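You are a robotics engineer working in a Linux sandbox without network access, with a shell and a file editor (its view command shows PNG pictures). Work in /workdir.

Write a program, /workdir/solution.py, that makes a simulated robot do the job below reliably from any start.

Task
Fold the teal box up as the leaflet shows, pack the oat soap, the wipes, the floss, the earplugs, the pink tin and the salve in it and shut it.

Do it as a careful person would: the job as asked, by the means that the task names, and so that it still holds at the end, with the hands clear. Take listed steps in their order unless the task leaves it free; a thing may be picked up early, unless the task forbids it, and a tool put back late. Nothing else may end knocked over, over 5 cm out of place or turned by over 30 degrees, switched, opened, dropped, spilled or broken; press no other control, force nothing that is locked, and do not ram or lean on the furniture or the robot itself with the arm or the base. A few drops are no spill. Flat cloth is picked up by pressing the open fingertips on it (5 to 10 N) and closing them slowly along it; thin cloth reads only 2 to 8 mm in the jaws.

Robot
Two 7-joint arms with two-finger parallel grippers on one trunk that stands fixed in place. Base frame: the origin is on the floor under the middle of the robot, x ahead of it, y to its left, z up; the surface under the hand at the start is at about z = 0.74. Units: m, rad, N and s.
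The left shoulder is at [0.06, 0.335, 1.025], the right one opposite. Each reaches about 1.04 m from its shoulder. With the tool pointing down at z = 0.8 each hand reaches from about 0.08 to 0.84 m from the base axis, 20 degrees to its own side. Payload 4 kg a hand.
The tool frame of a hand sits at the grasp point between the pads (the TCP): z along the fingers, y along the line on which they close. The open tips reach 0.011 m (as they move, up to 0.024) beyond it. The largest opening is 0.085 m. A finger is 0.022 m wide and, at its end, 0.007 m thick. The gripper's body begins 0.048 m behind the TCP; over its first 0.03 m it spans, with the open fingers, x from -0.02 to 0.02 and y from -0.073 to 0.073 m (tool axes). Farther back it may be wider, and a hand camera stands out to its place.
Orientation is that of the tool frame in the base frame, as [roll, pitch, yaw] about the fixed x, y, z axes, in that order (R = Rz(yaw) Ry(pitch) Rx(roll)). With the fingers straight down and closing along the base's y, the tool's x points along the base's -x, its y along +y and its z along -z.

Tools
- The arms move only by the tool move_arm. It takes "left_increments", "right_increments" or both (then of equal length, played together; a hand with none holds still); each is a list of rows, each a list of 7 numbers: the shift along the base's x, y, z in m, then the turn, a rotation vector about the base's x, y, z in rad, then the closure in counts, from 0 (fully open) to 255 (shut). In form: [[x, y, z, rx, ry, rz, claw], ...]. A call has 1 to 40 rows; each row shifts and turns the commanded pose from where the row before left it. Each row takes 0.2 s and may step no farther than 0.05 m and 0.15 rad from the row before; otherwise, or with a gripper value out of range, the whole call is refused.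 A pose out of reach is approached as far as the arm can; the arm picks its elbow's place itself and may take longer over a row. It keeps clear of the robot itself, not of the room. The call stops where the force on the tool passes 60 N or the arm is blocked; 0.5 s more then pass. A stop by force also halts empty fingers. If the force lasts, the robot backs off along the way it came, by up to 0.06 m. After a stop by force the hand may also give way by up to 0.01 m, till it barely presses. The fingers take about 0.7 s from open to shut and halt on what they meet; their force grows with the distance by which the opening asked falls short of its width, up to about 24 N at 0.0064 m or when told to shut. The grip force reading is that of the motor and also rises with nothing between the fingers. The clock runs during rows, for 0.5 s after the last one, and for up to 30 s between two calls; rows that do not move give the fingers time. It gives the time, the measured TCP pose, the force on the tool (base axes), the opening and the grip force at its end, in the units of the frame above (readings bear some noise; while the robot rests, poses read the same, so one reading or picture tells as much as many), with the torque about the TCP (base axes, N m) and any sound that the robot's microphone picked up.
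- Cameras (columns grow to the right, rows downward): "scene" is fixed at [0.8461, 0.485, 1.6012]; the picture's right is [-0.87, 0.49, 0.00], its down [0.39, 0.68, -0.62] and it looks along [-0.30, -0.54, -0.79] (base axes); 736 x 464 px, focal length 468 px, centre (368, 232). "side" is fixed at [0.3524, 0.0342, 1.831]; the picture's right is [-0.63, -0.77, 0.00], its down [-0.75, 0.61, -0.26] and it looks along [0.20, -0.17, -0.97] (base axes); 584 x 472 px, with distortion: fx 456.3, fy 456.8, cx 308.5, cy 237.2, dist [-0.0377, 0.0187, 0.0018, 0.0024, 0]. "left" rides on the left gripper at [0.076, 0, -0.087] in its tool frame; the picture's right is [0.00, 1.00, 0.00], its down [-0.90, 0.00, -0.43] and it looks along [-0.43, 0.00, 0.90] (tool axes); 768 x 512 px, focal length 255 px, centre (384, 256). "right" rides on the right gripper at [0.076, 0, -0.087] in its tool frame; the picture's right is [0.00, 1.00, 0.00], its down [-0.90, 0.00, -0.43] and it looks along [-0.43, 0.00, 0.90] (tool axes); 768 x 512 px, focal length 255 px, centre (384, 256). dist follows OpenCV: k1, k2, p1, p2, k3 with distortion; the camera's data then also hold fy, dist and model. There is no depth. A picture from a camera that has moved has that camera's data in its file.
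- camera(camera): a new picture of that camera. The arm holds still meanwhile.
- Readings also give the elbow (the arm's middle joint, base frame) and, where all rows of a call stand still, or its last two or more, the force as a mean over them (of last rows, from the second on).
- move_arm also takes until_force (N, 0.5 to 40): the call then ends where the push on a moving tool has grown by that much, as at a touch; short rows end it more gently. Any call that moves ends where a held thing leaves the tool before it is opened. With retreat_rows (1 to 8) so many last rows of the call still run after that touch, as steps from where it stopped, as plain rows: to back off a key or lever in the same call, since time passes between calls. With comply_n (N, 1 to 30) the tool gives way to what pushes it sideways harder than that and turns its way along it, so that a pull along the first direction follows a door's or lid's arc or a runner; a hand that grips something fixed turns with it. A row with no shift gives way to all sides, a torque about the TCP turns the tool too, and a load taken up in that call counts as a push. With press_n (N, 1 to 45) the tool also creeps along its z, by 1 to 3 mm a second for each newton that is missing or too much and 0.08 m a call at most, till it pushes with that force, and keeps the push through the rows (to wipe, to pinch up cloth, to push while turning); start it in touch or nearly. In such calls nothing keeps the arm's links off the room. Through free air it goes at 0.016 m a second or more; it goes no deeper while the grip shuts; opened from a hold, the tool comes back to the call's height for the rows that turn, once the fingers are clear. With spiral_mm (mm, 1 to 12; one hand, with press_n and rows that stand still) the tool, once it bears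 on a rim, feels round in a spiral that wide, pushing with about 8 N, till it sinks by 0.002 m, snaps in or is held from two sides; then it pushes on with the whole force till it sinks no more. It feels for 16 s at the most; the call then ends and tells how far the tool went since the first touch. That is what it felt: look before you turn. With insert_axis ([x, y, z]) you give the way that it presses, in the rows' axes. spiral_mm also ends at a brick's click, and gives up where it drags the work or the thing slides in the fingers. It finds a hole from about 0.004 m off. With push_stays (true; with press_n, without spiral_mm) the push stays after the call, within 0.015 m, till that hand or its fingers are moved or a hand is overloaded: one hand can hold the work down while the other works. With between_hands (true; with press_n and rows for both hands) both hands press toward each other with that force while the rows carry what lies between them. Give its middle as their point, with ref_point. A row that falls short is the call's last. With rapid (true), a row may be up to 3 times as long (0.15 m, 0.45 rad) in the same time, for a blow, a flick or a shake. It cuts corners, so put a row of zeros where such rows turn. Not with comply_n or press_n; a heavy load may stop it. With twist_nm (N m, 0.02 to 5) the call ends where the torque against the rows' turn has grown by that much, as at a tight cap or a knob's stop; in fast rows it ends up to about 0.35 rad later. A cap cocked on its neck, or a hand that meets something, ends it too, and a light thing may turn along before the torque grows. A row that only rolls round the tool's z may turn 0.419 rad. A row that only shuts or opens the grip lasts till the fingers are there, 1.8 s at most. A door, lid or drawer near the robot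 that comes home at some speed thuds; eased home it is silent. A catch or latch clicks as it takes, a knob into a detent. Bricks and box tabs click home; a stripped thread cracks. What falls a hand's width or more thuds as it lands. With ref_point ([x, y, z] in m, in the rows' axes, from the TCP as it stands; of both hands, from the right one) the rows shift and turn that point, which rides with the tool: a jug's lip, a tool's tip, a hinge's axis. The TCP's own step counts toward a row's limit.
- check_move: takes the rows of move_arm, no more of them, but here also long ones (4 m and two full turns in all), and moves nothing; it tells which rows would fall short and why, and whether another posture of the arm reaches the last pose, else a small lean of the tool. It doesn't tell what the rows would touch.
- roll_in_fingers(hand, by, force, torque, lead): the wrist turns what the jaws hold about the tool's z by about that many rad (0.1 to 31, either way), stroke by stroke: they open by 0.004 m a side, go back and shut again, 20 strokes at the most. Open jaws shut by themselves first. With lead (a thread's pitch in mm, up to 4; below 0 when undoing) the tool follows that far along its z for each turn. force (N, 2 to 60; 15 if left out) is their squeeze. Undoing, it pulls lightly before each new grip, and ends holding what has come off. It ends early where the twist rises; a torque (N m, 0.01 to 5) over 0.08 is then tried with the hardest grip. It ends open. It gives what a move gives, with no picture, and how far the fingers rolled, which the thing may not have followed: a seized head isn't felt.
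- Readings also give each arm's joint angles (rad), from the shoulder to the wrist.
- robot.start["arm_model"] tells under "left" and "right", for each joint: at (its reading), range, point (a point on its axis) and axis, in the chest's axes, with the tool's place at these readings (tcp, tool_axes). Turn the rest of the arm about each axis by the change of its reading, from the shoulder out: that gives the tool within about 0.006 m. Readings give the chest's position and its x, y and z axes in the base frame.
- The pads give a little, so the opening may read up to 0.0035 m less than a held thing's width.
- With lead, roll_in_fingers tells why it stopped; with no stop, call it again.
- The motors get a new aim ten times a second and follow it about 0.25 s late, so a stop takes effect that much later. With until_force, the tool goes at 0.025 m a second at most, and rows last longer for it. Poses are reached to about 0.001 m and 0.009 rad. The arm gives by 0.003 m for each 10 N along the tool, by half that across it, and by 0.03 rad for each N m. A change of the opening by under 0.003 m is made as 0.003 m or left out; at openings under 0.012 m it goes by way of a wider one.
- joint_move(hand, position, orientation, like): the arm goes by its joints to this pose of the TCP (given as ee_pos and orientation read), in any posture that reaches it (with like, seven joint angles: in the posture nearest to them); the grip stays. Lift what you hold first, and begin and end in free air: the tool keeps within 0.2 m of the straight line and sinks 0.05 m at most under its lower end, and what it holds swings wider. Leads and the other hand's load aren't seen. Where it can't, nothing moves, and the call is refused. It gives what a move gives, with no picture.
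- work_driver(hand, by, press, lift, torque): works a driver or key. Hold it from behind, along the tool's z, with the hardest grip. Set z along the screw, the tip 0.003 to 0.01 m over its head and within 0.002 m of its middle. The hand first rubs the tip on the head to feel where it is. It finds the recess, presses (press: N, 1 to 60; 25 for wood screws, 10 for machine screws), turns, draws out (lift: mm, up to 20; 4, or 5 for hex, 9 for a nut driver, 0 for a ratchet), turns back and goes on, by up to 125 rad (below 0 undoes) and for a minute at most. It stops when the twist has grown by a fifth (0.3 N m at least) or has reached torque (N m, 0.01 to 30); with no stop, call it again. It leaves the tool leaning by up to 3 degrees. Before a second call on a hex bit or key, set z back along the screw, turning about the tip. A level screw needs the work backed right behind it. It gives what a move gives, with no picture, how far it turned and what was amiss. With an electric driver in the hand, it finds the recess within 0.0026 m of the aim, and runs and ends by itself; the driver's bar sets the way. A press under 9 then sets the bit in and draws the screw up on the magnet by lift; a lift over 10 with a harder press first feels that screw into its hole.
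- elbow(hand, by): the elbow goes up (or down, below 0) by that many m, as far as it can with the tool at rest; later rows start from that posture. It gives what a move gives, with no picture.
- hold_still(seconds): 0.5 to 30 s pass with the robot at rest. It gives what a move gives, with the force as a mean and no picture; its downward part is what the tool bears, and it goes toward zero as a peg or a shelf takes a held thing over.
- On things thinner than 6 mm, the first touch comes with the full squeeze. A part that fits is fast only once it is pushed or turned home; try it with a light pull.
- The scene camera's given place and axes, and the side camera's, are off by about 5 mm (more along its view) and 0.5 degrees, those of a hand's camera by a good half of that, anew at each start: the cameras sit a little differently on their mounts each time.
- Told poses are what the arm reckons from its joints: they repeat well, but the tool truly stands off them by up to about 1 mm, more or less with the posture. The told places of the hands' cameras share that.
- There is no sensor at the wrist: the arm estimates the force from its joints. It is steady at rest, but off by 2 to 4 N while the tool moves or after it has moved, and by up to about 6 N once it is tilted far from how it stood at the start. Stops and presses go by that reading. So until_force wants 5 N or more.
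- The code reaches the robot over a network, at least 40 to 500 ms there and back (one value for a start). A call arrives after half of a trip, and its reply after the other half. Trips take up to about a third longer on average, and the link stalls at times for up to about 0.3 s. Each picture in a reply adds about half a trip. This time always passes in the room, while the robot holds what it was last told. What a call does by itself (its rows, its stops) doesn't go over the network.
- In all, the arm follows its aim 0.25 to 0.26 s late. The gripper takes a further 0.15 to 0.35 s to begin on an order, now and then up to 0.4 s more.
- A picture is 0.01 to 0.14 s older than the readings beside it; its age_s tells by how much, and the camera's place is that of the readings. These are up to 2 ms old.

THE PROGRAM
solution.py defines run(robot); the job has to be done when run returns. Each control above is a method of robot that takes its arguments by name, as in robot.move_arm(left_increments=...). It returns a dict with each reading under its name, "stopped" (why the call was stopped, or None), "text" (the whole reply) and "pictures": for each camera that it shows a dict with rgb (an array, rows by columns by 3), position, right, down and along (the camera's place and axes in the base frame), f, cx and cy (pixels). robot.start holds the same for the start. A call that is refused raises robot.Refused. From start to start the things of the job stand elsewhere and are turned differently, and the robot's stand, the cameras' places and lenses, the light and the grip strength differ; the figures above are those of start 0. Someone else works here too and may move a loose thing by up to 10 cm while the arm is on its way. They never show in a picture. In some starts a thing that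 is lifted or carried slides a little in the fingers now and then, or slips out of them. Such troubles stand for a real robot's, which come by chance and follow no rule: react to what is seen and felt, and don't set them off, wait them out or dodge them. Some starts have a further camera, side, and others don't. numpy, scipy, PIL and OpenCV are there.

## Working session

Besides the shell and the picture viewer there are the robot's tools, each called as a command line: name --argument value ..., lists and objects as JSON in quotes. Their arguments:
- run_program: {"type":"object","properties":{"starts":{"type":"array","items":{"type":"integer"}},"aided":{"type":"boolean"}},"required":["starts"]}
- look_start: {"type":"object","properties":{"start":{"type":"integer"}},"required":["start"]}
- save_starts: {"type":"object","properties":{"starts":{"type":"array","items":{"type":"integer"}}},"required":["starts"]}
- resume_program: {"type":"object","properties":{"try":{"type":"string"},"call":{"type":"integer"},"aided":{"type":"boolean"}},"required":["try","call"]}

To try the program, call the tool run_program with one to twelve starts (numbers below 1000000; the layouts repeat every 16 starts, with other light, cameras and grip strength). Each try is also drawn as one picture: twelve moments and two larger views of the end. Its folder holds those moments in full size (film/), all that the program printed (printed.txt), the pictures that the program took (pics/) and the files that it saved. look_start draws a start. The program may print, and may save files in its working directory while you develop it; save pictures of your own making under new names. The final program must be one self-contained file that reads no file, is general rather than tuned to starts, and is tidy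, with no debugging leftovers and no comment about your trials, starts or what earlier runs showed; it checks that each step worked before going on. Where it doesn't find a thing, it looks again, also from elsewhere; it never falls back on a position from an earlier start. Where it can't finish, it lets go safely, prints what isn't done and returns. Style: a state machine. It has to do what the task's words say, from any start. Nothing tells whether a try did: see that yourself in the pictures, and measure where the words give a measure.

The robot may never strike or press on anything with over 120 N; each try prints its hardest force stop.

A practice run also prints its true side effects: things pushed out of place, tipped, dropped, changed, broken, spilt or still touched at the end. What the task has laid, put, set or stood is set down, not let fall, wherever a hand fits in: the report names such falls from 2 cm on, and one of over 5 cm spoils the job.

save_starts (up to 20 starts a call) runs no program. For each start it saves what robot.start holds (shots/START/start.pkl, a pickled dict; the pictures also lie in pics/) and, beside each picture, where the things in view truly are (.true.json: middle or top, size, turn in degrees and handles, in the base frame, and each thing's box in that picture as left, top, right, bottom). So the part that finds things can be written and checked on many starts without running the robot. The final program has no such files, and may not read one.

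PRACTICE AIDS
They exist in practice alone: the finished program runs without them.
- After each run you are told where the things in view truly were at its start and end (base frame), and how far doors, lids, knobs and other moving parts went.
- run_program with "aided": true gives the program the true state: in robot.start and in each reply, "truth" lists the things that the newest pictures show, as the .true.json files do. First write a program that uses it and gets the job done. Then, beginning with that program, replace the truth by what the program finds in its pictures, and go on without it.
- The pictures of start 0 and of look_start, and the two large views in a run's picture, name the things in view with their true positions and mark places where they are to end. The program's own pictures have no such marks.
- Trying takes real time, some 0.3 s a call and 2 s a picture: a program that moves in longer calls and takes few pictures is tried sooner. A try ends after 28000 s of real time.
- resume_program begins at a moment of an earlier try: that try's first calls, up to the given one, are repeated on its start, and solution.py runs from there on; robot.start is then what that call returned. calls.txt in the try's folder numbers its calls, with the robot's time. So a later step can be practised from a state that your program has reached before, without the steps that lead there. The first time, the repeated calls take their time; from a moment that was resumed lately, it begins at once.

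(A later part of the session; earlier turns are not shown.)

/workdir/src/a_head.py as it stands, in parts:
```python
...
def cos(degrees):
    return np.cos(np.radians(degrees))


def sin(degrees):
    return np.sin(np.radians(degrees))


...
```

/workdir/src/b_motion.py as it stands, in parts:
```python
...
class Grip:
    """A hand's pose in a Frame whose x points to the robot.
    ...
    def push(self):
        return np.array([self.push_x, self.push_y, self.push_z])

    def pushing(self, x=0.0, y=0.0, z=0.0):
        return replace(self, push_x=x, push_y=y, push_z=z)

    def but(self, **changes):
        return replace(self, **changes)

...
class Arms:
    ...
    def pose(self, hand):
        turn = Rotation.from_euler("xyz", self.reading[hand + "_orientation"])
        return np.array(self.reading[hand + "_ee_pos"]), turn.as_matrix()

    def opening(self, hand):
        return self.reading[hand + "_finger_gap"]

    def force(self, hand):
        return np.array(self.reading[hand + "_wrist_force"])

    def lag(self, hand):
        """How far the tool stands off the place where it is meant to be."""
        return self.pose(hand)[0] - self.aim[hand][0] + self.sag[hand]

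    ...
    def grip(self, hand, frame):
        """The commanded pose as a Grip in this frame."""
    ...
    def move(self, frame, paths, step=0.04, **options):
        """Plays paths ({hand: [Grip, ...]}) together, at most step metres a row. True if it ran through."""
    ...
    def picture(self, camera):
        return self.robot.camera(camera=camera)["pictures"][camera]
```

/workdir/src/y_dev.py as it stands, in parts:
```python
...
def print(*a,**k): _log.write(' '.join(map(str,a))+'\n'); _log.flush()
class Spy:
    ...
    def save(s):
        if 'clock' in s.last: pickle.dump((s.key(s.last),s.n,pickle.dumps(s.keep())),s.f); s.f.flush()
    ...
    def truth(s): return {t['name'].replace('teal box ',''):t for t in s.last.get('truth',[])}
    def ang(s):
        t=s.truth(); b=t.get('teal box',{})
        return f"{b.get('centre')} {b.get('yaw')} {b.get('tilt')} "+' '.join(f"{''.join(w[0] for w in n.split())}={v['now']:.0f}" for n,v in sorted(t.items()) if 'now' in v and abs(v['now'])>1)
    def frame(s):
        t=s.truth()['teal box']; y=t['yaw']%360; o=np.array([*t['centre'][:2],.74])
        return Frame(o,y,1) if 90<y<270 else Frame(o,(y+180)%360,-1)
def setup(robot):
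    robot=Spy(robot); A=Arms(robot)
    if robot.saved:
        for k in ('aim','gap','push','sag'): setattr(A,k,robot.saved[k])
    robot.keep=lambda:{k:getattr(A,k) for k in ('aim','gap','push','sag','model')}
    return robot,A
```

View /workdir/v/a.png

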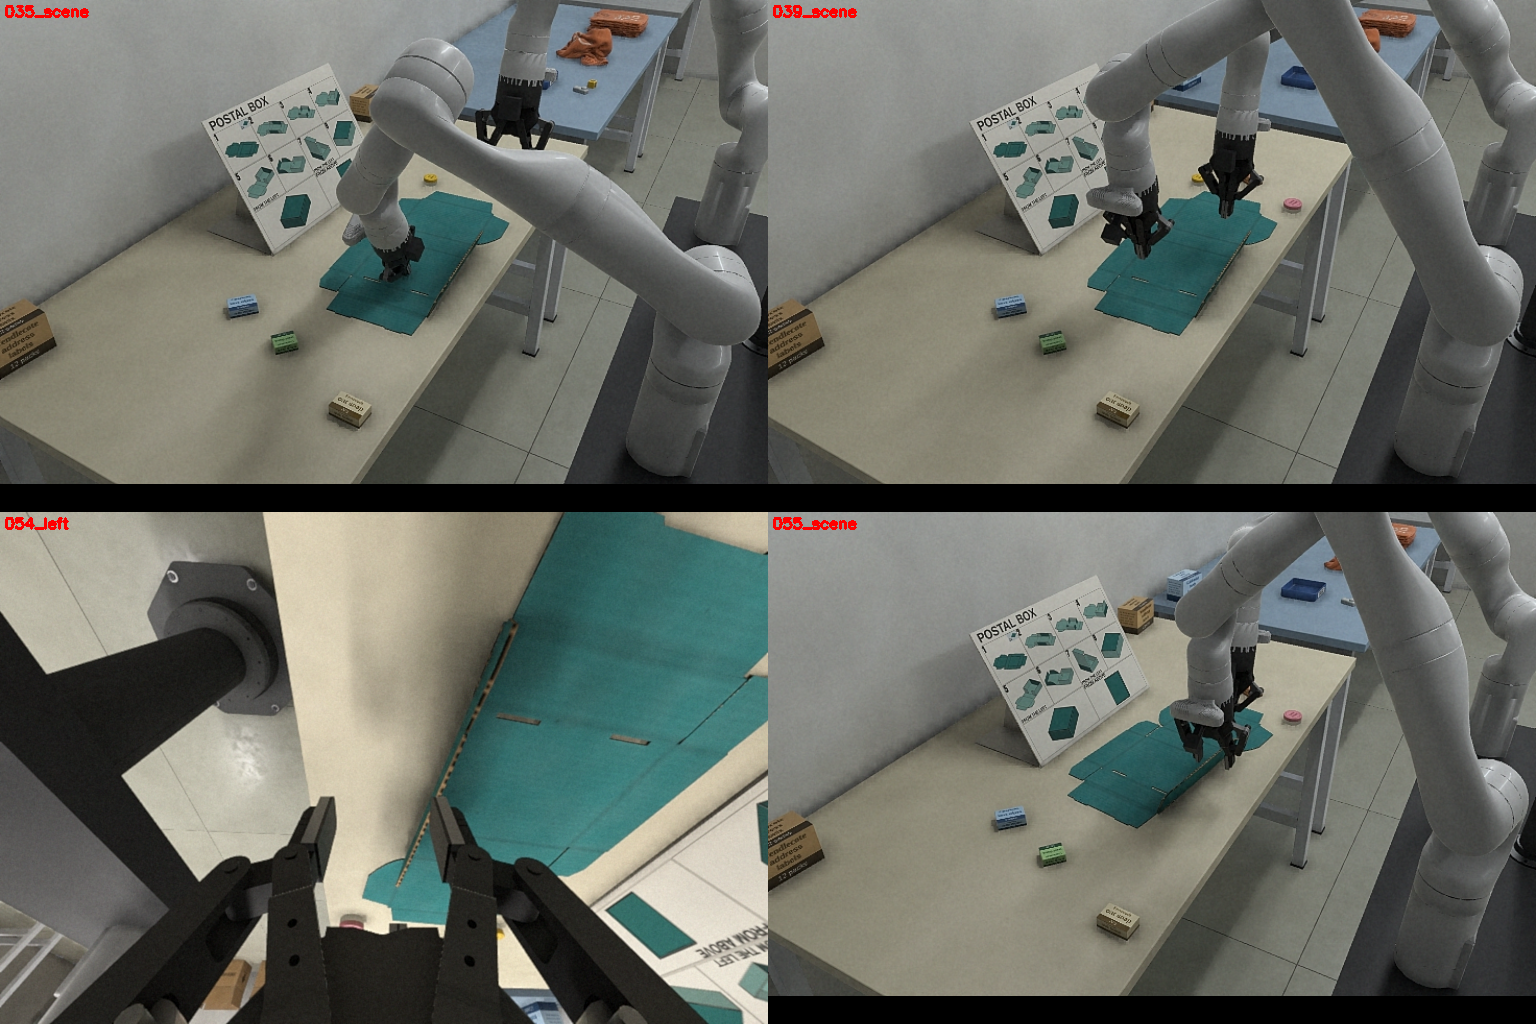

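```bash
cd /workdir; ls; cat src/a_head.py src/b_motion.py src/y_dev.py e4.py
```

```text
e1.py
e2.py
e3.py
e4.py
fitc.py
hinge.py
lib0.py
m.py
pics
runs
shots
solution.py
src
start0
tr.py
v
vis.py
"""Folds a postal box from its flat blank, packs six small things in it and shuts it."""
from dataclasses import dataclass, replace

import cv2
import numpy as np
from scipy.optimize import least_squares
from scipy.spatial.transform import Rotation

UP = np.array([0.0, 0.0, 1.0])
HANDS = ("left", "right")


class Trouble(Exception):
    """A step could not be done."""


def cos(degrees):
    return np.cos(np.radians(degrees))


def sin(degrees):
    return np.sin(np.radians(degrees))


def unit(vector):
    return np.asarray(vector, float) / np.linalg.norm(vector)


# ---------------------------------------------------------------- motion

MAX_GAP = 0.085
FINGER_HALF_WIDTH, FINGER_THICKNESS = 0.011, 0.004


@dataclass(frozen=True)
class Frame:
    """A frame on the table top. Its y lies to the left of its x (mirror 1) or to the right (mirror -1)."""
    origin: np.ndarray
    yaw: float
    mirror: int

    @property
    def axes(self):
        c, s = cos(self.yaw), sin(self.yaw)
        return np.array([[c, -s * self.mirror, 0], [s, c * self.mirror, 0], [0, 0, 1]])

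    def to_base(self, points):
        return self.origin + np.asarray(points, float) @ self.axes.T

    def from_base(self, points):
        return (np.asarray(points, float) - self.origin) @ self.axes


@dataclass(frozen=True)
class Grip:
    """A hand's pose in a Frame whose x points to the robot.

    x, y: the middle between the fingertips; z: the height of their lowest corner.
    spin: the hand's turn in degrees; its camera is on the robot's side at 0 and on the other hand's at 90.
    lean_x, lean_y: how far the top of the hand leans toward x and y, in degrees.
    push_x, push_y, push_z: the force that the fingers are to exert there.
    """
    x: float
    y: float
    z: float
    spin: float = 180.0
    lean_x: float = 0.0
    lean_y: float = 0.0
    gap: float = 0.0
    push_x: float = 0.0
    push_y: float = 0.0
    push_z: float = 0.0

    @property
    def push(self):
        return np.array([self.push_x, self.push_y, self.push_z])

    def pushing(self, x=0.0, y=0.0, z=0.0):
        return replace(self, push_x=x, push_y=y, push_z=z)

    def but(self, **changes):
        return replace(self, **changes)

    def moved(self, x=0.0, y=0.0, z=0.0):
        return replace(self, x=self.x + x, y=self.y + y, z=self.z + z)


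def tip_reach(gap):
    """How far the fingertips reach beyond the tool's centre at this opening."""
    link = 0.0571
    return 0.011 + link * (np.sqrt(1 - (gap / 2 / link - 0.103) ** 2) - 0.7673)


def tool_pose(hand, frame, grip):
    """The tool's place and rotation matrix for a Grip."""
    turn = grip.spin if hand == "left" else -grip.spin
    flat = Rotation.from_euler("z", frame.yaw + turn, degrees=True) * Rotation.from_euler("x", np.pi)
    lean = frame.axes @ np.radians([grip.lean_x, grip.lean_y, 0])
    axes = (Rotation.from_rotvec(np.cross(UP, lean)) * flat).as_matrix()
    corner = abs(axes[2, 0]) * FINGER_HALF_WIDTH + abs(axes[2, 1]) * (grip.gap / 2 + FINGER_THICKNESS)
    tips = frame.to_base([grip.x, grip.y, grip.z + corner])
    return tips - axes[:, 2] * tip_reach(grip.gap), axes


class Arms:
    """Keeps the commanded pose of both hands and turns paths of Grips into rows."""

    def __init__(self, robot):
        self.robot = robot
        self.reading = robot.start
        self.aim = {hand: self.pose(hand) for hand in HANDS}
        self.gap = {hand: min(self.opening(hand), MAX_GAP) for hand in HANDS}
        self.push = {hand: np.zeros(3) for hand in HANDS}
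        self.sag = {hand: np.zeros(3) for hand in HANDS}
        self.model = robot.start["arm_model"]

    def pose(self, hand):
        turn = Rotation.from_euler("xyz", self.reading[hand + "_orientation"])
        return np.array(self.reading[hand + "_ee_pos"]), turn.as_matrix()

    def opening(self, hand):
        return self.reading[hand + "_finger_gap"]

    def force(self, hand):
        return np.array(self.reading[hand + "_wrist_force"])

    def lag(self, hand):
        """How far the tool stands off the place where it is meant to be."""
        return self.pose(hand)[0] - self.aim[hand][0] + self.sag[hand]

    def compliance(self, hand):
        """The matrix by which the tool gives way to a force, in the arm's present posture."""
        model = self.model[hand]
        turn, shift, joints = np.eye(3), np.zeros(3), []
        for axis, point, angle in zip(model["axis"], model["point"],
                                      np.subtract(self.reading[hand + "_joint angles"], model["at"])):
            axis, point = turn @ unit(axis), turn @ point + shift
            joints.append((axis, point))
            step = Rotation.from_rotvec(axis * angle).as_matrix()
            turn, shift = step @ turn, step @ (shift - point) + point
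        levers = np.array([np.cross(axis, turn @ model["tcp"] + shift - point) for axis, point in joints])
        along = self.pose(hand)[1][:, 2]
        return 1e-3 * levers.T @ levers + 2e-4 * np.eye(3) + 0.8e-4 * np.outer(along, along)

    def grip(self, hand, frame):
        """The commanded pose as a Grip in this frame."""
        place, axes = self.aim[hand]
        tilt = np.cross(UP, -axes[:, 2])
        tilt *= np.arccos(np.clip(-axes[2, 2], -1, 1)) / max(np.linalg.norm(tilt), 1e-9)
        camera = Rotation.from_rotvec(-tilt).apply(axes[:, 0])
        turn = np.degrees(np.arctan2(camera[1], camera[0])) - frame.yaw
        spin = ((turn if hand == "left" else -turn) + 30) % 360 - 30
        lean = np.degrees(np.cross(tilt, UP) @ frame.axes)
        grip = Grip(0, 0, 0, spin, lean[0], lean[1], self.gap[hand], *self.push[hand] @ frame.axes)
        return grip.moved(*(place - self.sag[hand] - tool_pose(hand, frame, grip)[0]) @ frame.axes)

    def move(self, frame, paths, step=0.04, **options):
        """Plays paths ({hand: [Grip, ...]}) together, at most step metres a row. True if it ran through."""
        here = {hand: self.grip(hand, frame) for hand in paths}
        give = {hand: self.compliance(hand) for hand in paths}
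        poses = {hand: [] for hand in paths}
        for index in range(max(map(len, paths.values()))):
            there = {hand: path[min(index, len(path) - 1)] for hand, path in paths.items()}
            ends = {hand: np.array([list(vars(g[hand]).values()) for g in (here, there)]) for hand in paths}
            count = 1
            for first, last in ends.values():
                change = np.abs(last - first)
                angle = change[3] + np.hypot(change[4], change[5])
                count = max(count, np.linalg.norm(change[:3]) / step + np.linalg.norm(change[7:]) / 15, angle / 7.5)
            for share in np.linspace(0, 1, int(np.ceil(count)) + 1)[1:]:
                for hand, (first, last) in ends.items():
                    grip = Grip(*(first + share * (last - first)))
                    push = frame.axes @ grip.push
                    poses[hand].append((*tool_pose(hand, frame, grip), grip.gap, push, give[hand] @ push))
            here = there
        while any(poses.values()):
            if not self.send({hand: part[:40] for hand, part in poses.items()}, options):
                return False
            poses = {hand: part[40:] for hand, part in poses.items()}
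        return True

    def send(self, poses, options):
        rows = {}
        for hand, part in poses.items():
            rows[hand + "_increments"] = []
            for place, axes, gap, push, sag in part:
                place = place + sag
                turn = Rotation.from_matrix(axes @ self.aim[hand][1].T).as_rotvec()
                closure = np.clip(255 * (1 - gap / MAX_GAP), 0, 255)
                rows[hand + "_increments"].append([float(v) for v in (*(place - self.aim[hand][0]), *turn, closure)])
                self.aim[hand], self.gap[hand], self.push[hand], self.sag[hand] = (place, axes), gap, push, sag
        self.reading = self.robot.move_arm(**rows, **options)
        if self.reading["stopped"]:
            for hand in poses:
                self.aim[hand], self.push[hand], self.sag[hand] = self.pose(hand), np.zeros(3), np.zeros(3)
        return not self.reading["stopped"]

    def picture(self, camera):
        return self.robot.camera(camera=camera)["pictures"][camera]


import pickle,glob,os,copy
np.set_printoptions(precision=4,suppress=True,linewidth=200)
_log=open('log.txt','w')
def print(*a,**k): _log.write(' '.join(map(str,a))+'\n'); _log.flush()
class Spy:
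    """dev wrapper: logs, and saves the program's state after each call so that a try can be resumed"""
    def __init__(s,robot):
        s.robot=robot; s.start=robot.start; s.Refused=robot.Refused; s.last=robot.start; s.n=0; s.keep=lambda:None; s.saved=None
        s.f=open('states.pkl','wb')
        if s.start['clock']>0:
            key=s.key(s.start)
            for f in sorted(glob.glob('/workdir/runs/*/states.pkl'),key=os.path.getmtime,reverse=True):
                with open(f,'rb') as h:
                    try:
                        while s.saved is None:
                            k,n,st=pickle.load(h)
                            if k==key: s.saved=pickle.loads(st); s.n=n
                    except (EOFError,pickle.UnpicklingError): pass
                if s.saved: break
            s.start['arm_model']=s.saved['model']
    def key(s,r): return (r['clock'],tuple(r['left_ee_pos']),tuple(r['right_ee_pos']))
    def save(s):
        if 'clock' in s.last: pickle.dump((s.key(s.last),s.n,pickle.dumps(s.keep())),s.f); s.f.flush()
    def __getattr__(s,k):
        f=getattr(s.robot,k)
        def g(**kw):
            s.save()
            r=f(**kw); s.n+=1
            if k!='check_move': s.last=r
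            for l in r['text'].split('\n'):
                if l and not l.startswith(('left_','right_','chest','clock','left joints','right joints','taken')): print('  >>',s.n,k,l)
            if r.get('stopped'): print('  STOP',r['stopped'])
            return r
        return g
    def truth(s): return {t['name'].replace('teal box ',''):t for t in s.last.get('truth',[])}
    def ang(s):
        t=s.truth(); b=t.get('teal box',{})
        return f"{b.get('centre')} {b.get('yaw')} {b.get('tilt')} "+' '.join(f"{''.join(w[0] for w in n.split())}={v['now']:.0f}" for n,v in sorted(t.items()) if 'now' in v and abs(v['now'])>1)
    def frame(s):
        t=s.truth()['teal box']; y=t['yaw']%360; o=np.array([*t['centre'][:2],.74])
        return Frame(o,y,1) if 90<y<270 else Frame(o,(y+180)%360,-1)
def setup(robot):
    robot=Spy(robot); A=Arms(robot)
    if robot.saved:
        for k in ('aim','gap','push','sag'): setattr(A,k,robot.saved[k])
    robot.keep=lambda:{k:getattr(A,k) for k in ('aim','gap','push','sag','model')}
    return robot,A
def run(robot):
    robot,A=setup(robot); B=robot.frame(); F,L='left','right'
    def log(m,h): print(m,robot.n,A.reading['clock'],'err',(A.lag(h)@B.axes*1000).round(1),'F',(A.force(h)@B.axes).round(1),robot.ang())
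    def go(h,*g,**k): A.move(B,{h:list(g)},**k)
    def hold(h,g):
        go(h,g.but(z=.09),g.but(z=.006),g,g.pushing(z=-38)); log('hold',h)
    def leave(h,g):
        c=A.grip(h,B).pushing(); go(h,c,c.but(z=.1),g)
    A.move(B,{F:[Grip(0.0,-.2,.2)],L:[Grip(0.0,.25,.2)]})
    hF=Grip(0,-.02,.003,180,0,-30)
    hold(F,hF)
    A.picture('scene')
    for sx in (1,-1):
        def at(u,z): return Grip(sx*(.0914+u+.011),.01,z,180,0,12)
        def arc(a,n,t): return at(.0532*cos(a),.0532*sin(a)).pushing(sx*(-n*cos(a)-t*sin(a)),0,-n*sin(a)+t*cos(a))
        go(L,at(.065,.09),at(.062,.01),at(.060,0).pushing(z=-2))
        A.move(B,{L:[at(.0532,0).pushing(z=-2),arc(0,14,-2)]+[arc(a,14,3) for a in (5,10,15,20,27,35,42,50,58,65)],F:[hF.pushing(z=-38),hF.pushing(sx*7,0,-38)]}); log('arc',L)
        A.move(B,{L:[at(.025,.06),at(.07,.055),at(.065,.008)],F:[hF.pushing(z=-38)]}); log('free',L)
        go(L,*[at(.0532*cos(a)+.0015*sin(a),.0532*sin(a)-.012) for a in (28,35,45,55,65,75,90)],*[at(.041*cos(a)+.0015*sin(a),.041*sin(a)+.0015-.0015*cos(a)) for a in (100,115,130,140,148)]); log('148',L)
        go(L,*[at(.045*cos(a)+.0015*sin(a),.045*sin(a)+.0015-.0015*cos(a)) for a in (130,110,90,70)],at(.035,.035),at(.035,.09)); log('off',L)
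    def ear(h,sx,sy):
        def at(al,rho=.04,out=.122):
            a=.0914-rho*sin(al)+.003
            return Grip(sx*(a+out)/2,sy*(.0734+rho*cos(al)),.026,270,0,sy*12,gap=out-a)
        g=Grip(sx*.124,sy*.116,.026,270,0,sy*12)
        go(h,g.but(z=.09),g,g.but(x=sx*.11)); log('ear0',h)
        go(h,*[at(a) for a in (10,25,40,55,70,85)],step=.01); log('ear85',h)
        go(h,*[at(a) for a in (100,115,130)],step=.01); log('ear130',h)
        g=Grip(sx*.089,sy*.040,.026,270,0,sy*12,gap=.004)
        go(h,g,g,g,step=.008); log(f'pinch {A.opening(h)}',h)
        go(h,g.but(gap=.03,x=sx*.085),g.but(gap=.05,x=sx*.088),g.but(gap=.05,z=.09)); log('eardone',h)
    ear(L,-1,1); A.picture('scene'); ear(L,1,1); A.picture('scene')
    hL=Grip(0,.035,.003,270,0,10)
    leave(F,Grip(0,-.15,.12,270,0,-12))
    hold(L,hL)
    A.picture('scene')
    ear(F,-1,-1); ear(F,1,-1); A.picture(F); A.picture('scene')
    robot.save()
```

View /workdir/start0/pics/000_scene.png

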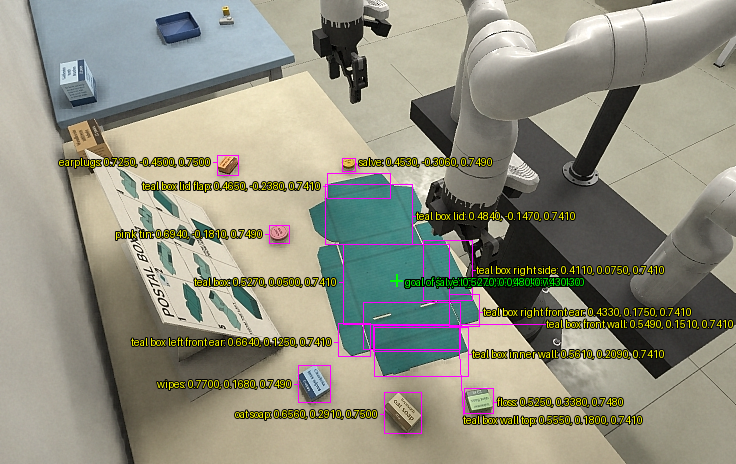

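```bash
cd /workdir; python3 - <<'E'
s=open('src/b_motion.py').read()
s=s.replace('''        if self.reading["stopped"]:
            for hand in poses:
                self.aim[hand], self.push[hand], self.sag[hand] = self.pose(hand), np.zeros(3), np.zeros(3)
        return not self.reading["stopped"]
''','''        fell_short = bool(self.reading["stopped"]) or "out of reach" in self.reading["text"]
        if fell_short:
            for hand in poses:
                self.resume(hand)
        return not fell_short

    def resume(self, hand):
        """Takes the place where the hand stands as its commanded one."""
        self.aim[hand], self.push[hand], self.sag[hand] = self.pose(hand), np.zeros(3), np.zeros(3)
''')
open('src/b_motion.py','w').write(s)
E
cat > e5.py <<'E'
def run(robot):
    robot,A=setup(robot); B=robot.frame(); F,L='left','right'
    def log(m,h): print(m,robot.n,A.reading['clock'],'err',(A.lag(h)@B.axes*1000).round(1),'F',(A.force(h)@B.axes).round(1),robot.ang())
    def go(h,*g,**k): A.move(B,{h:list(g)},**k)
    def hold(h,g):
        go(h,g.but(z=.09),g.but(z=.006),g,g.pushing(z=-38)); log('hold',h)
    def leave(h,g):
        c=A.grip(h,B).pushing(); go(h,c,c.but(z=.1),g)
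    A.move(B,{F:[Grip(0.0,-.2,.2)],L:[Grip(0.0,.25,.2)]})
    hL=Grip(0,.02,.003,180,0,30)
    hold(L,hL)
    A.picture('scene')
    for sx in (1,-1):
        def at(u,z): return Grip(sx*(.0914+u+.011),-.01,z,180,0,-12)
        def arc(a,n,t): return at(.0532*cos(a),.0532*sin(a)).pushing(sx*(-n*cos(a)-t*sin(a)),0,-n*sin(a)+t*cos(a))
        go(F,at(.065,.09),at(.062,.01),at(.060,0).pushing(z=-2))
        A.move(B,{F:[at(.0532,0).pushing(z=-2),arc(0,14,-2)]+[arc(a,14,3) for a in (5,10,15,20,27,35,42,50,58,65)],L:[hL.pushing(z=-38),hL.pushing(sx*7,0,-38)]}); log('arc',F)
        A.move(B,{F:[at(.025,.06),at(.07,.055),at(.065,.008)],L:[hL.pushing(z=-38)]}); log('free',F)
        go(F,*[at(.0532*cos(a)+.0015*sin(a),.0532*sin(a)-.012) for a in (28,35,45,55,65,75,90)],*[at(.041*cos(a)+.0015*sin(a),.041*sin(a)+.0015-.0015*cos(a)) for a in (100,115,130,140,148)]); log('148',F)
        go(F,*[at(.045*cos(a)+.0015*sin(a),.045*sin(a)+.0015-.0015*cos(a)) for a in (130,110,90,70)],at(.035,.035),at(.035,.09)); log('off',F)
    def ear(h,sx,sy):
        def at(al,rho=.04,out=.122):
            a=.0914-rho*sin(al)+.003
            return Grip(sx*(a+out)/2,sy*(.0734+rho*cos(al)),.026,270,0,sy*12,gap=out-a)
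        g=Grip(sx*.124,sy*.116,.026,270,0,sy*12)
        go(h,g.but(z=.09),g,g.but(x=sx*.11)); log('ear0',h)
        go(h,*[at(a) for a in (10,25,40,55,70,85)],step=.01); log('ear85',h)
        go(h,*[at(a) for a in (100,115,130)],step=.01); log('ear130',h)
        g=Grip(sx*.089,sy*.040,.026,270,0,sy*12,gap=.004)
        go(h,g,g,g,step=.008); log(f'pinch {A.opening(h)}',h)
        go(h,g.but(gap=.03,x=sx*.085),g.but(gap=.05,x=sx*.088),g.but(gap=.05,z=.09)); log('eardone',h)
    A.picture('scene')
    ear(F,-1,-1); A.picture('scene'); ear(F,1,-1); A.picture(F); A.picture('scene')
    robot.save()
E
cat src/a_head.py src/b_motion.py src/y_dev.py e5.py > solution.py
```

```text
(no output)
```

run_program --starts '[13]' --aided true

```text
start 13: the program ran to its end; ended at 67 s after 27 calls; force stops 0; side effects: order box is still touched; picture: runs/012_start13/film.png
truly, at the start (base frame, m): teal box middle [0.581, 0.1, 0.741], turned -177.0 degrees; oat soap middle [0.484, 0.487, 0.75], turned 178.0 degrees; teal box inside top [0.581, 0.098, 0.743], turned -177.0 degrees; wipes middle [0.79, 0.367, 0.749], turned -132.0 degrees; floss middle [0.663, 0.41, 0.748], turned 49.0 degrees; earplugs middle [0.589, -0.312, 0.75], turned 154.0 degrees; pink tin middle [0.458, -0.235, 0.749], turned -106.0 degrees; salve middle [0.703, -0.246, 0.749], turned -96.0 degrees; teal box right lid wing middle [0.486, -0.111, 0.741], turned to 0.0 degrees (shut 90.0, open 0.0); teal box lid middle [0.593, -0.101, 0.741], turned to 0.0 degrees (shut 90.0, open 0.0); teal box lid flap middle [0.599, -0.195, 0.741], turned to 0.0 degrees (shut 90.0, open 0.0); teal box right back ear middle [0.469, -0.01, 0.741], turned to 0.0 degrees (shut 90.0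, open 0.0); teal box back wall middle [0.587, -0.003, 0.741], turned to -0.0 degrees (shut 90.0, open 0.0); teal box left lid wing middle [0.7, -0.098, 0.741], turned to 0.0 degrees (shut 90.0, open 0.0); teal box inner wall middle [0.571, 0.262, 0.741], turned to -0.0 degrees (shut 90.0, open 0.0); teal box wall top middle [0.573, 0.233, 0.741], turned to -0.0 degrees (shut 90.0, open 0.0)
truly, at the end (base frame, m): teal box middle [0.581, 0.1, 0.741], turned -176.0 degrees; oat soap middle [0.484, 0.487, 0.75], turned 178.0 degrees; teal box inside top [0.581, 0.098, 0.743], turned -176.0 degrees; wipes middle [0.79, 0.367, 0.749], turned -132.0 degrees; floss middle [0.663, 0.41, 0.748], turned 49.0 degrees; earplugs middle [0.589, -0.312, 0.75], turned 154.0 degrees; pink tin middle [0.458, -0.235, 0.749], turned -106.0 degrees; salve middle [0.703, -0.246, 0.749], turned -96.0 degrees; teal box back wall middle [0.587, -0.003, 0.741], turned to 0.2 degrees (shut 90.0, open 0.0); teal box left side middle [0.682, 0.106, 0.766], turned to 69.2 degrees (shut 90.0, open 0.0); teal box right side middle [0.463, 0.093, 0.743], turned to 3.7 degrees (shut 90.0, open 0.0); teal box left back ear middle [0.688, 0.004, 0.766], turned to -0.8 degrees (shut 90.0, open 0.0); teal box right front ear middle [0.457, 0.195, 0.743], turned to -0.0 degrees (shut 90.0, open 0.0); teal box left front ear middle [0.65, 0.176, 0.777], turned to 91.6 degrees (shut 90.0, open 0.0); teal box front wall middle [0.575, 0.203, 0.742], turned to -0.0 degrees (shut 90.0, open 0.0); teal box right back ear middle [0.47, -0.01, 0.743], turned to 0.1 degrees (shut 90.0, open 0.0)
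truly, parts that move: teal box right lid wing turns from 90 (shut) to 0 (open) degrees: 0 at the start, 0 to 0 on the way, 0 at the end; teal box lid turns from 90 (shut) to 0 (open) degrees: 0 at the start, 0 to 0 on the way, -0 at the end; teal box lid flap turns from 90 (shut) to 0 (open) degrees: 0 at the start, 0 to 0 on the way, 0 at the end; teal box right back ear turns from 90 (shut) to 0 (open) degrees: 0 at the start, 0 to 0.1 on the way, 0.1 at the end; teal box back wall turns from 90 (shut) to 0 (open) degrees: -0 at the start, -0 to 0.2 on the way, 0.2 at the end; teal box left lid wing turns from 90 (shut) to 0 (open) degrees: 0 at the start, 0 to 0 on the way, 0 at the end; teal box inner wall turns from 90 (shut) to 0 (open) degrees: -0 at the start, -0 to -0 on the way, -0 at the end; teal box wall top turns from 90 (shut) to 0 (open) degrees: -0 at the start, -0 to -0 on the way, -0 at the end
```

```bash
cd /workdir; cat runs/012*/log.txt; cat m.py; python3 m.py runs/012_start13 0: 2
```

```text
hold 2 9.5 err [ 0.1 -0.6 -1.7] F [ 4.8  5.4 32.7] [0.581, 0.1, 0.741] -177.0 0 
arc 5 16.4 err [-3.6 -1.6 -3. ] F [ 2.1 -0.7 -1.2] [0.581, 0.1, 0.741] -177.0 0 rs=4
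free 6 19.3 err [ 0.4 -0.3  0. ] F [ 2.8 -0.3  0.2] [0.581, 0.1, 0.741] -177.0 0 rs=4
148 7 22.6 err [ 0.5  0.2 -0.1] F [ 2.3  0.1 -0.4] [0.581, 0.1, 0.741] -177.0 0 rs=4
off 8 25.0 err [1.1 0.2 0.6] F [ 1.1 -0.2 -1.6] [0.581, 0.1, 0.741] -177.0 0 rs=4
arc 10 31.7 err [ 1.8 -0.7  0.6] F [-9.3 -0.4 12. ] [0.581, 0.1, 0.741] -176.0 0 ls=67 rs=4
free 11 33.8 err [ 1.3 -0.3  0.1] F [1.  1.9 1.9] [0.581, 0.1, 0.741] -176.0 0 ls=31 rs=4
148 12 37.1 err [-3.3  0.   6. ] F [-4.1  0.3  5.3] [0.581, 0.1, 0.741] -176.0 0 lbe=-4 lfe=-4 ls=137 rs=4
off 13 40.2 err [ 1.  -0.3 -0.1] F [3.7 1.5 0.8] [0.581, 0.1, 0.741] -176.0 0 ls=71 rs=4
ear0 15 45.0 err [ 1.5 -0.6 -0.6] F [ 0.3 -0.1  0.5] [0.581, 0.1, 0.741] -176.0 0 lfe=10 ls=78 rs=4
ear85 16 47.8 err [ 1.6 -0.7 -0.1] F [ 3.  -1.  -0.7] [0.581, 0.1, 0.741] -176.0 0 lfe=100 ls=83 rs=4
ear130 17 49.7 err [ 1.9  0.1 -0.2] F [ 3.6 -0.3 -0.3] [0.581, 0.1, 0.741] -176.0 0 lfe=136 ls=72 rs=4
pinch 0.0092 18 51.9 err [ 1.6 -0.6 -0. ] F [ 0.6 -0.6  1. ] [0.581, 0.1, 0.741] -176.0 0 lfe=172 ls=92 rs=4
eardone 19 53.5 err [ 2.  -0.5 -0. ] F [ 1.8  0.7 -1.6] [0.581, 0.1, 0.741] -176.0 0 lfe=93 ls=69 rs=4
ear0 21 56.8 err [ 1.5  0.1 -0.8] F [2.  0.3 0.3] [0.581, 0.1, 0.741] -176.0 0 ls=69 rs=4
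ear85 22 60.0 err [ 2.2 -0.8 -0.3] F [ 2.4 -0.7 -1.3] [0.581, 0.1, 0.741] -176.0 0 ls=69 rs=4
ear130 23 62.0 err [ 1.8 -0.2 -0.7] F [ 2.3  0.5 -1. ] [0.581, 0.1, 0.741] -176.0 0 lfe=92 ls=69 rs=4
pinch 0.0044 24 63.7 err [ 1.9 -0.4 -1.2] F [ 2.4 -0.2 -1.1] [0.581, 0.1, 0.741] -176.0 0 lfe=92 ls=69 rs=4
eardone 25 65.9 err [ 2.4 -0.7 -0.8] F [ 2.1  0.8 -1.1] [0.581, 0.1, 0.741] -176.0 0 lfe=92 ls=69 rs=4
import sys,glob,cv2,numpy as np
# m.py RUN [pattern|indices] : montage of program's pictures
run=sorted(glob.glob(f'runs/{int(sys.argv[1]):03d}_*'))[int(sys.argv[4]) if len(sys.argv)>4 else 0]
fs=[f for f in sorted(glob.glob(run+'/pics/*.png'),key=lambda f:int(f.split('/')[-1].split('_')[0])) if not f.split('/')[-1].startswith('000')]
sel=sys.argv[2] if len(sys.argv)>2 else ':'
if ':' in sel: fs=eval(f'fs[{sel}]')
elif sel[0].isalpha(): fs=[f for f in fs if sel in f]
else: fs=[fs[int(i)] for i in sel.split(',')]
nc=int(sys.argv[3]) if len(sys.argv)>3 else 2
w=min(768,1536//nc); h=w*2//3
ims=[]
for f in fs:
    im=cv2.imread(f); k=min(w/im.shape[1],h/im.shape[0]); im=cv2.resize(im,None,fx=k,fy=k,interpolation=cv2.INTER_AREA)
    o=np.zeros((h,w,3),np.uint8); o[:im.shape[0],:im.shape[1]]=im[:h,:w]; cv2.putText(o,f.split('/')[-1][:-4],(4,16),0,.5,(0,0,255),2); ims.append(o)
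while len(ims)%nc: ims.append(ims[0]*0)
cv2.imwrite('v/a.png',np.vstack([np.hstack(ims[i:i+nc]) for i in range(0,len(ims),nc)]))
print(len(fs))Traceback (most recent call last):
  File "/workdir/m.py", line 3, in <module>
    run=sorted(glob.glob(f'runs/{int(sys.argv[1]):03d}_*'))[int(sys.argv[4]) if len(sys.argv)>4 else 0]
                                 ~~~^^^^^^^^^^^^^
ValueError: invalid literal for int() with base 10: 'runs/012_start13'
```

View /workdir/runs/012_start13/film.png

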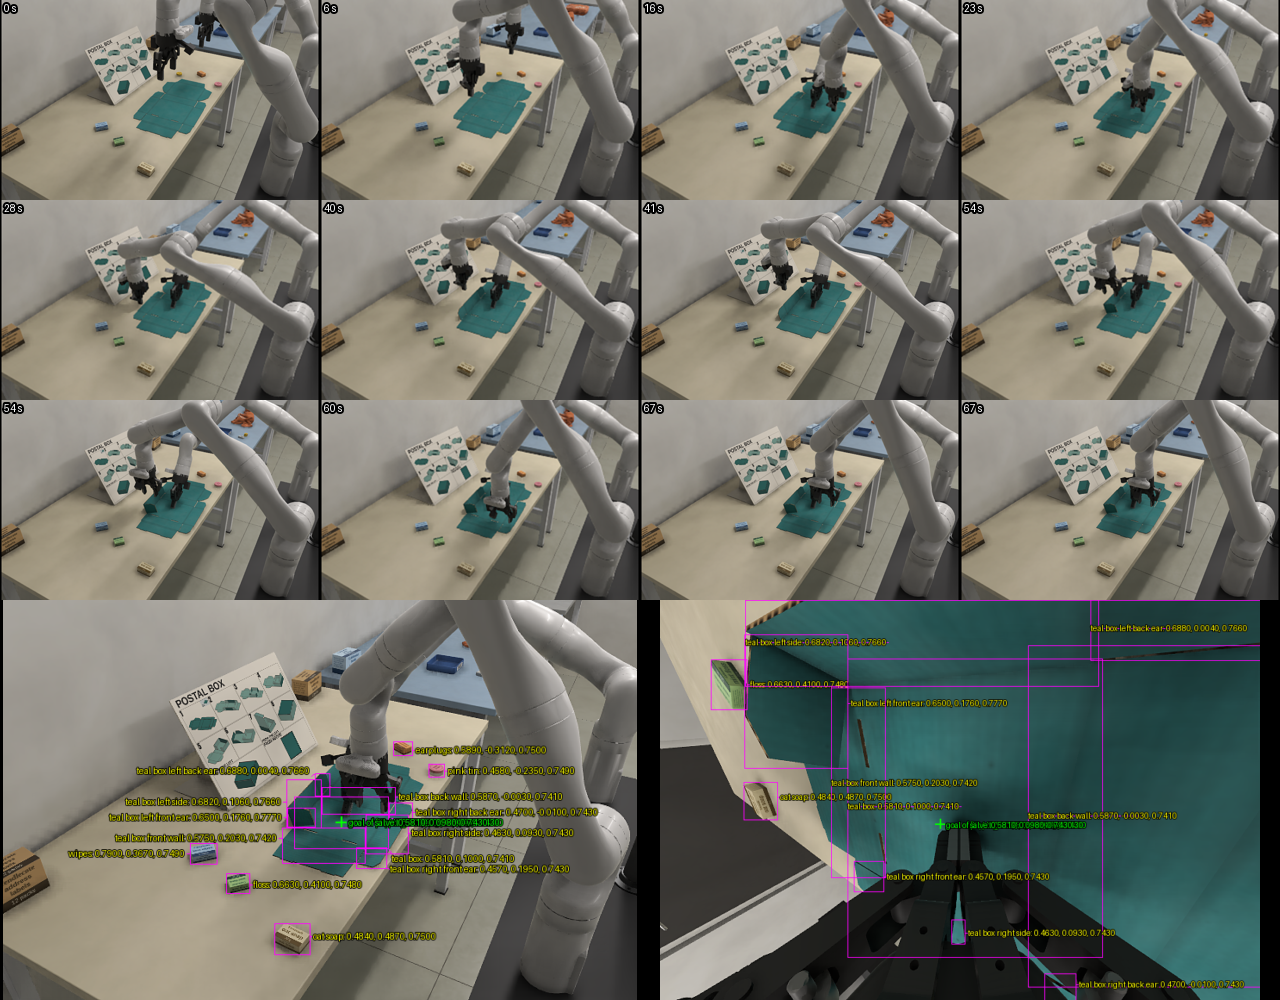

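```bash
cd /workdir; cat >> src/y_dev.py <<'E'
def variant():
    for i in range(100):
        try: os.mkdir(f'/workdir/v/var{i}'); return i
        except FileExistsError: pass
def measured(A,h,B):
    """measured pose as a Grip"""
    keep=A.aim[h],A.sag[h]; A.aim[h],A.sag[h]=A.pose(h),np.zeros(3); g=A.grip(h,B); A.aim[h],A.sag[h]=keep; return g
E
cat > mk.sh <<'E'
#!/bin/bash
# dev build: ./mk.sh experiment.py
cd /workdir; rm -rf v/var*; cat src/[a-x]_*.py src/y_dev.py "$@" > solution.py; python3 -c "import ast;ast.parse(open('solution.py').read())"
E
chmod +x mk.sh
cat > e6.py <<'E'
def run(robot):
    robot,A=setup(robot); B=robot.frame(); F,L='left','right'; V=variant(); print('variant',V)
    def go(h,*g,**k): A.move(B,{h:list(g)},**k)
    def hold(h,g):
        go(h,g.but(z=.09),g.but(z=.006),g,g.pushing(z=-38))
    A.move(B,{F:[Grip(0.0,-.2,.2)],L:[Grip(0.0,.25,.2)]})
    hL=Grip(0,.02,.003,180,0,30)
    A.picture('scene')
    hold(L,hL)
    ly,yy=[(-12,-.01),(0,-.04)][V%2]
    for sx in (1,-1):
        name='right side' if sx>0 else 'left side'
        def log(m):
            g=measured(A,F,B); a=robot.truth()[name]['now']; u=sx*g.x-.0914-.011; z=g.z-.0015; f=A.force(F)@B.axes
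            print(f'{m:8} flap {a:5.1f} finger r {1e3*(u*cos(a)+z*sin(a)):5.1f} n {1e3*(z*cos(a)-u*sin(a)):5.1f} z {1e3*g.z:5.1f} lean {g.lean_x*sx:5.1f} {g.lean_y:5.1f} Fr {sx*f[0]*cos(a)+f[2]*sin(a):5.1f} Fn {f[2]*cos(a)-sx*f[0]*sin(a):5.1f}',robot.truth()['teal box']['centre'])
        def at(u,z): return Grip(sx*(.0914+u+.011),yy,z,180,0,ly)
        def arc(a,n,t): return at(.0532*cos(a),.0532*sin(a)).pushing(sx*(-n*cos(a)-t*sin(a)),0,-n*sin(a)+t*cos(a))
        go(F,at(.065,.09),at(.062,.01),at(.060,0).pushing(z=-2)); log('down')
        A.move(B,{F:[at(.0532,0).pushing(z=-2),arc(0,14,-2)],L:[hL.pushing(z=-38),hL.pushing(sx*7,0,-38)]}); log('press')
        for a in (5,10,15,20,27,35,42,50,58,65):
            go(F,arc(a,14,3)); log(str(a))
        A.move(B,{F:[at(.025,.06),at(.07,.055),at(.065,.09)],L:[hL.pushing(z=-38)]}); log('free')
    robot.save()
E
./mk.sh e6.py
```

```text
(no output)
```

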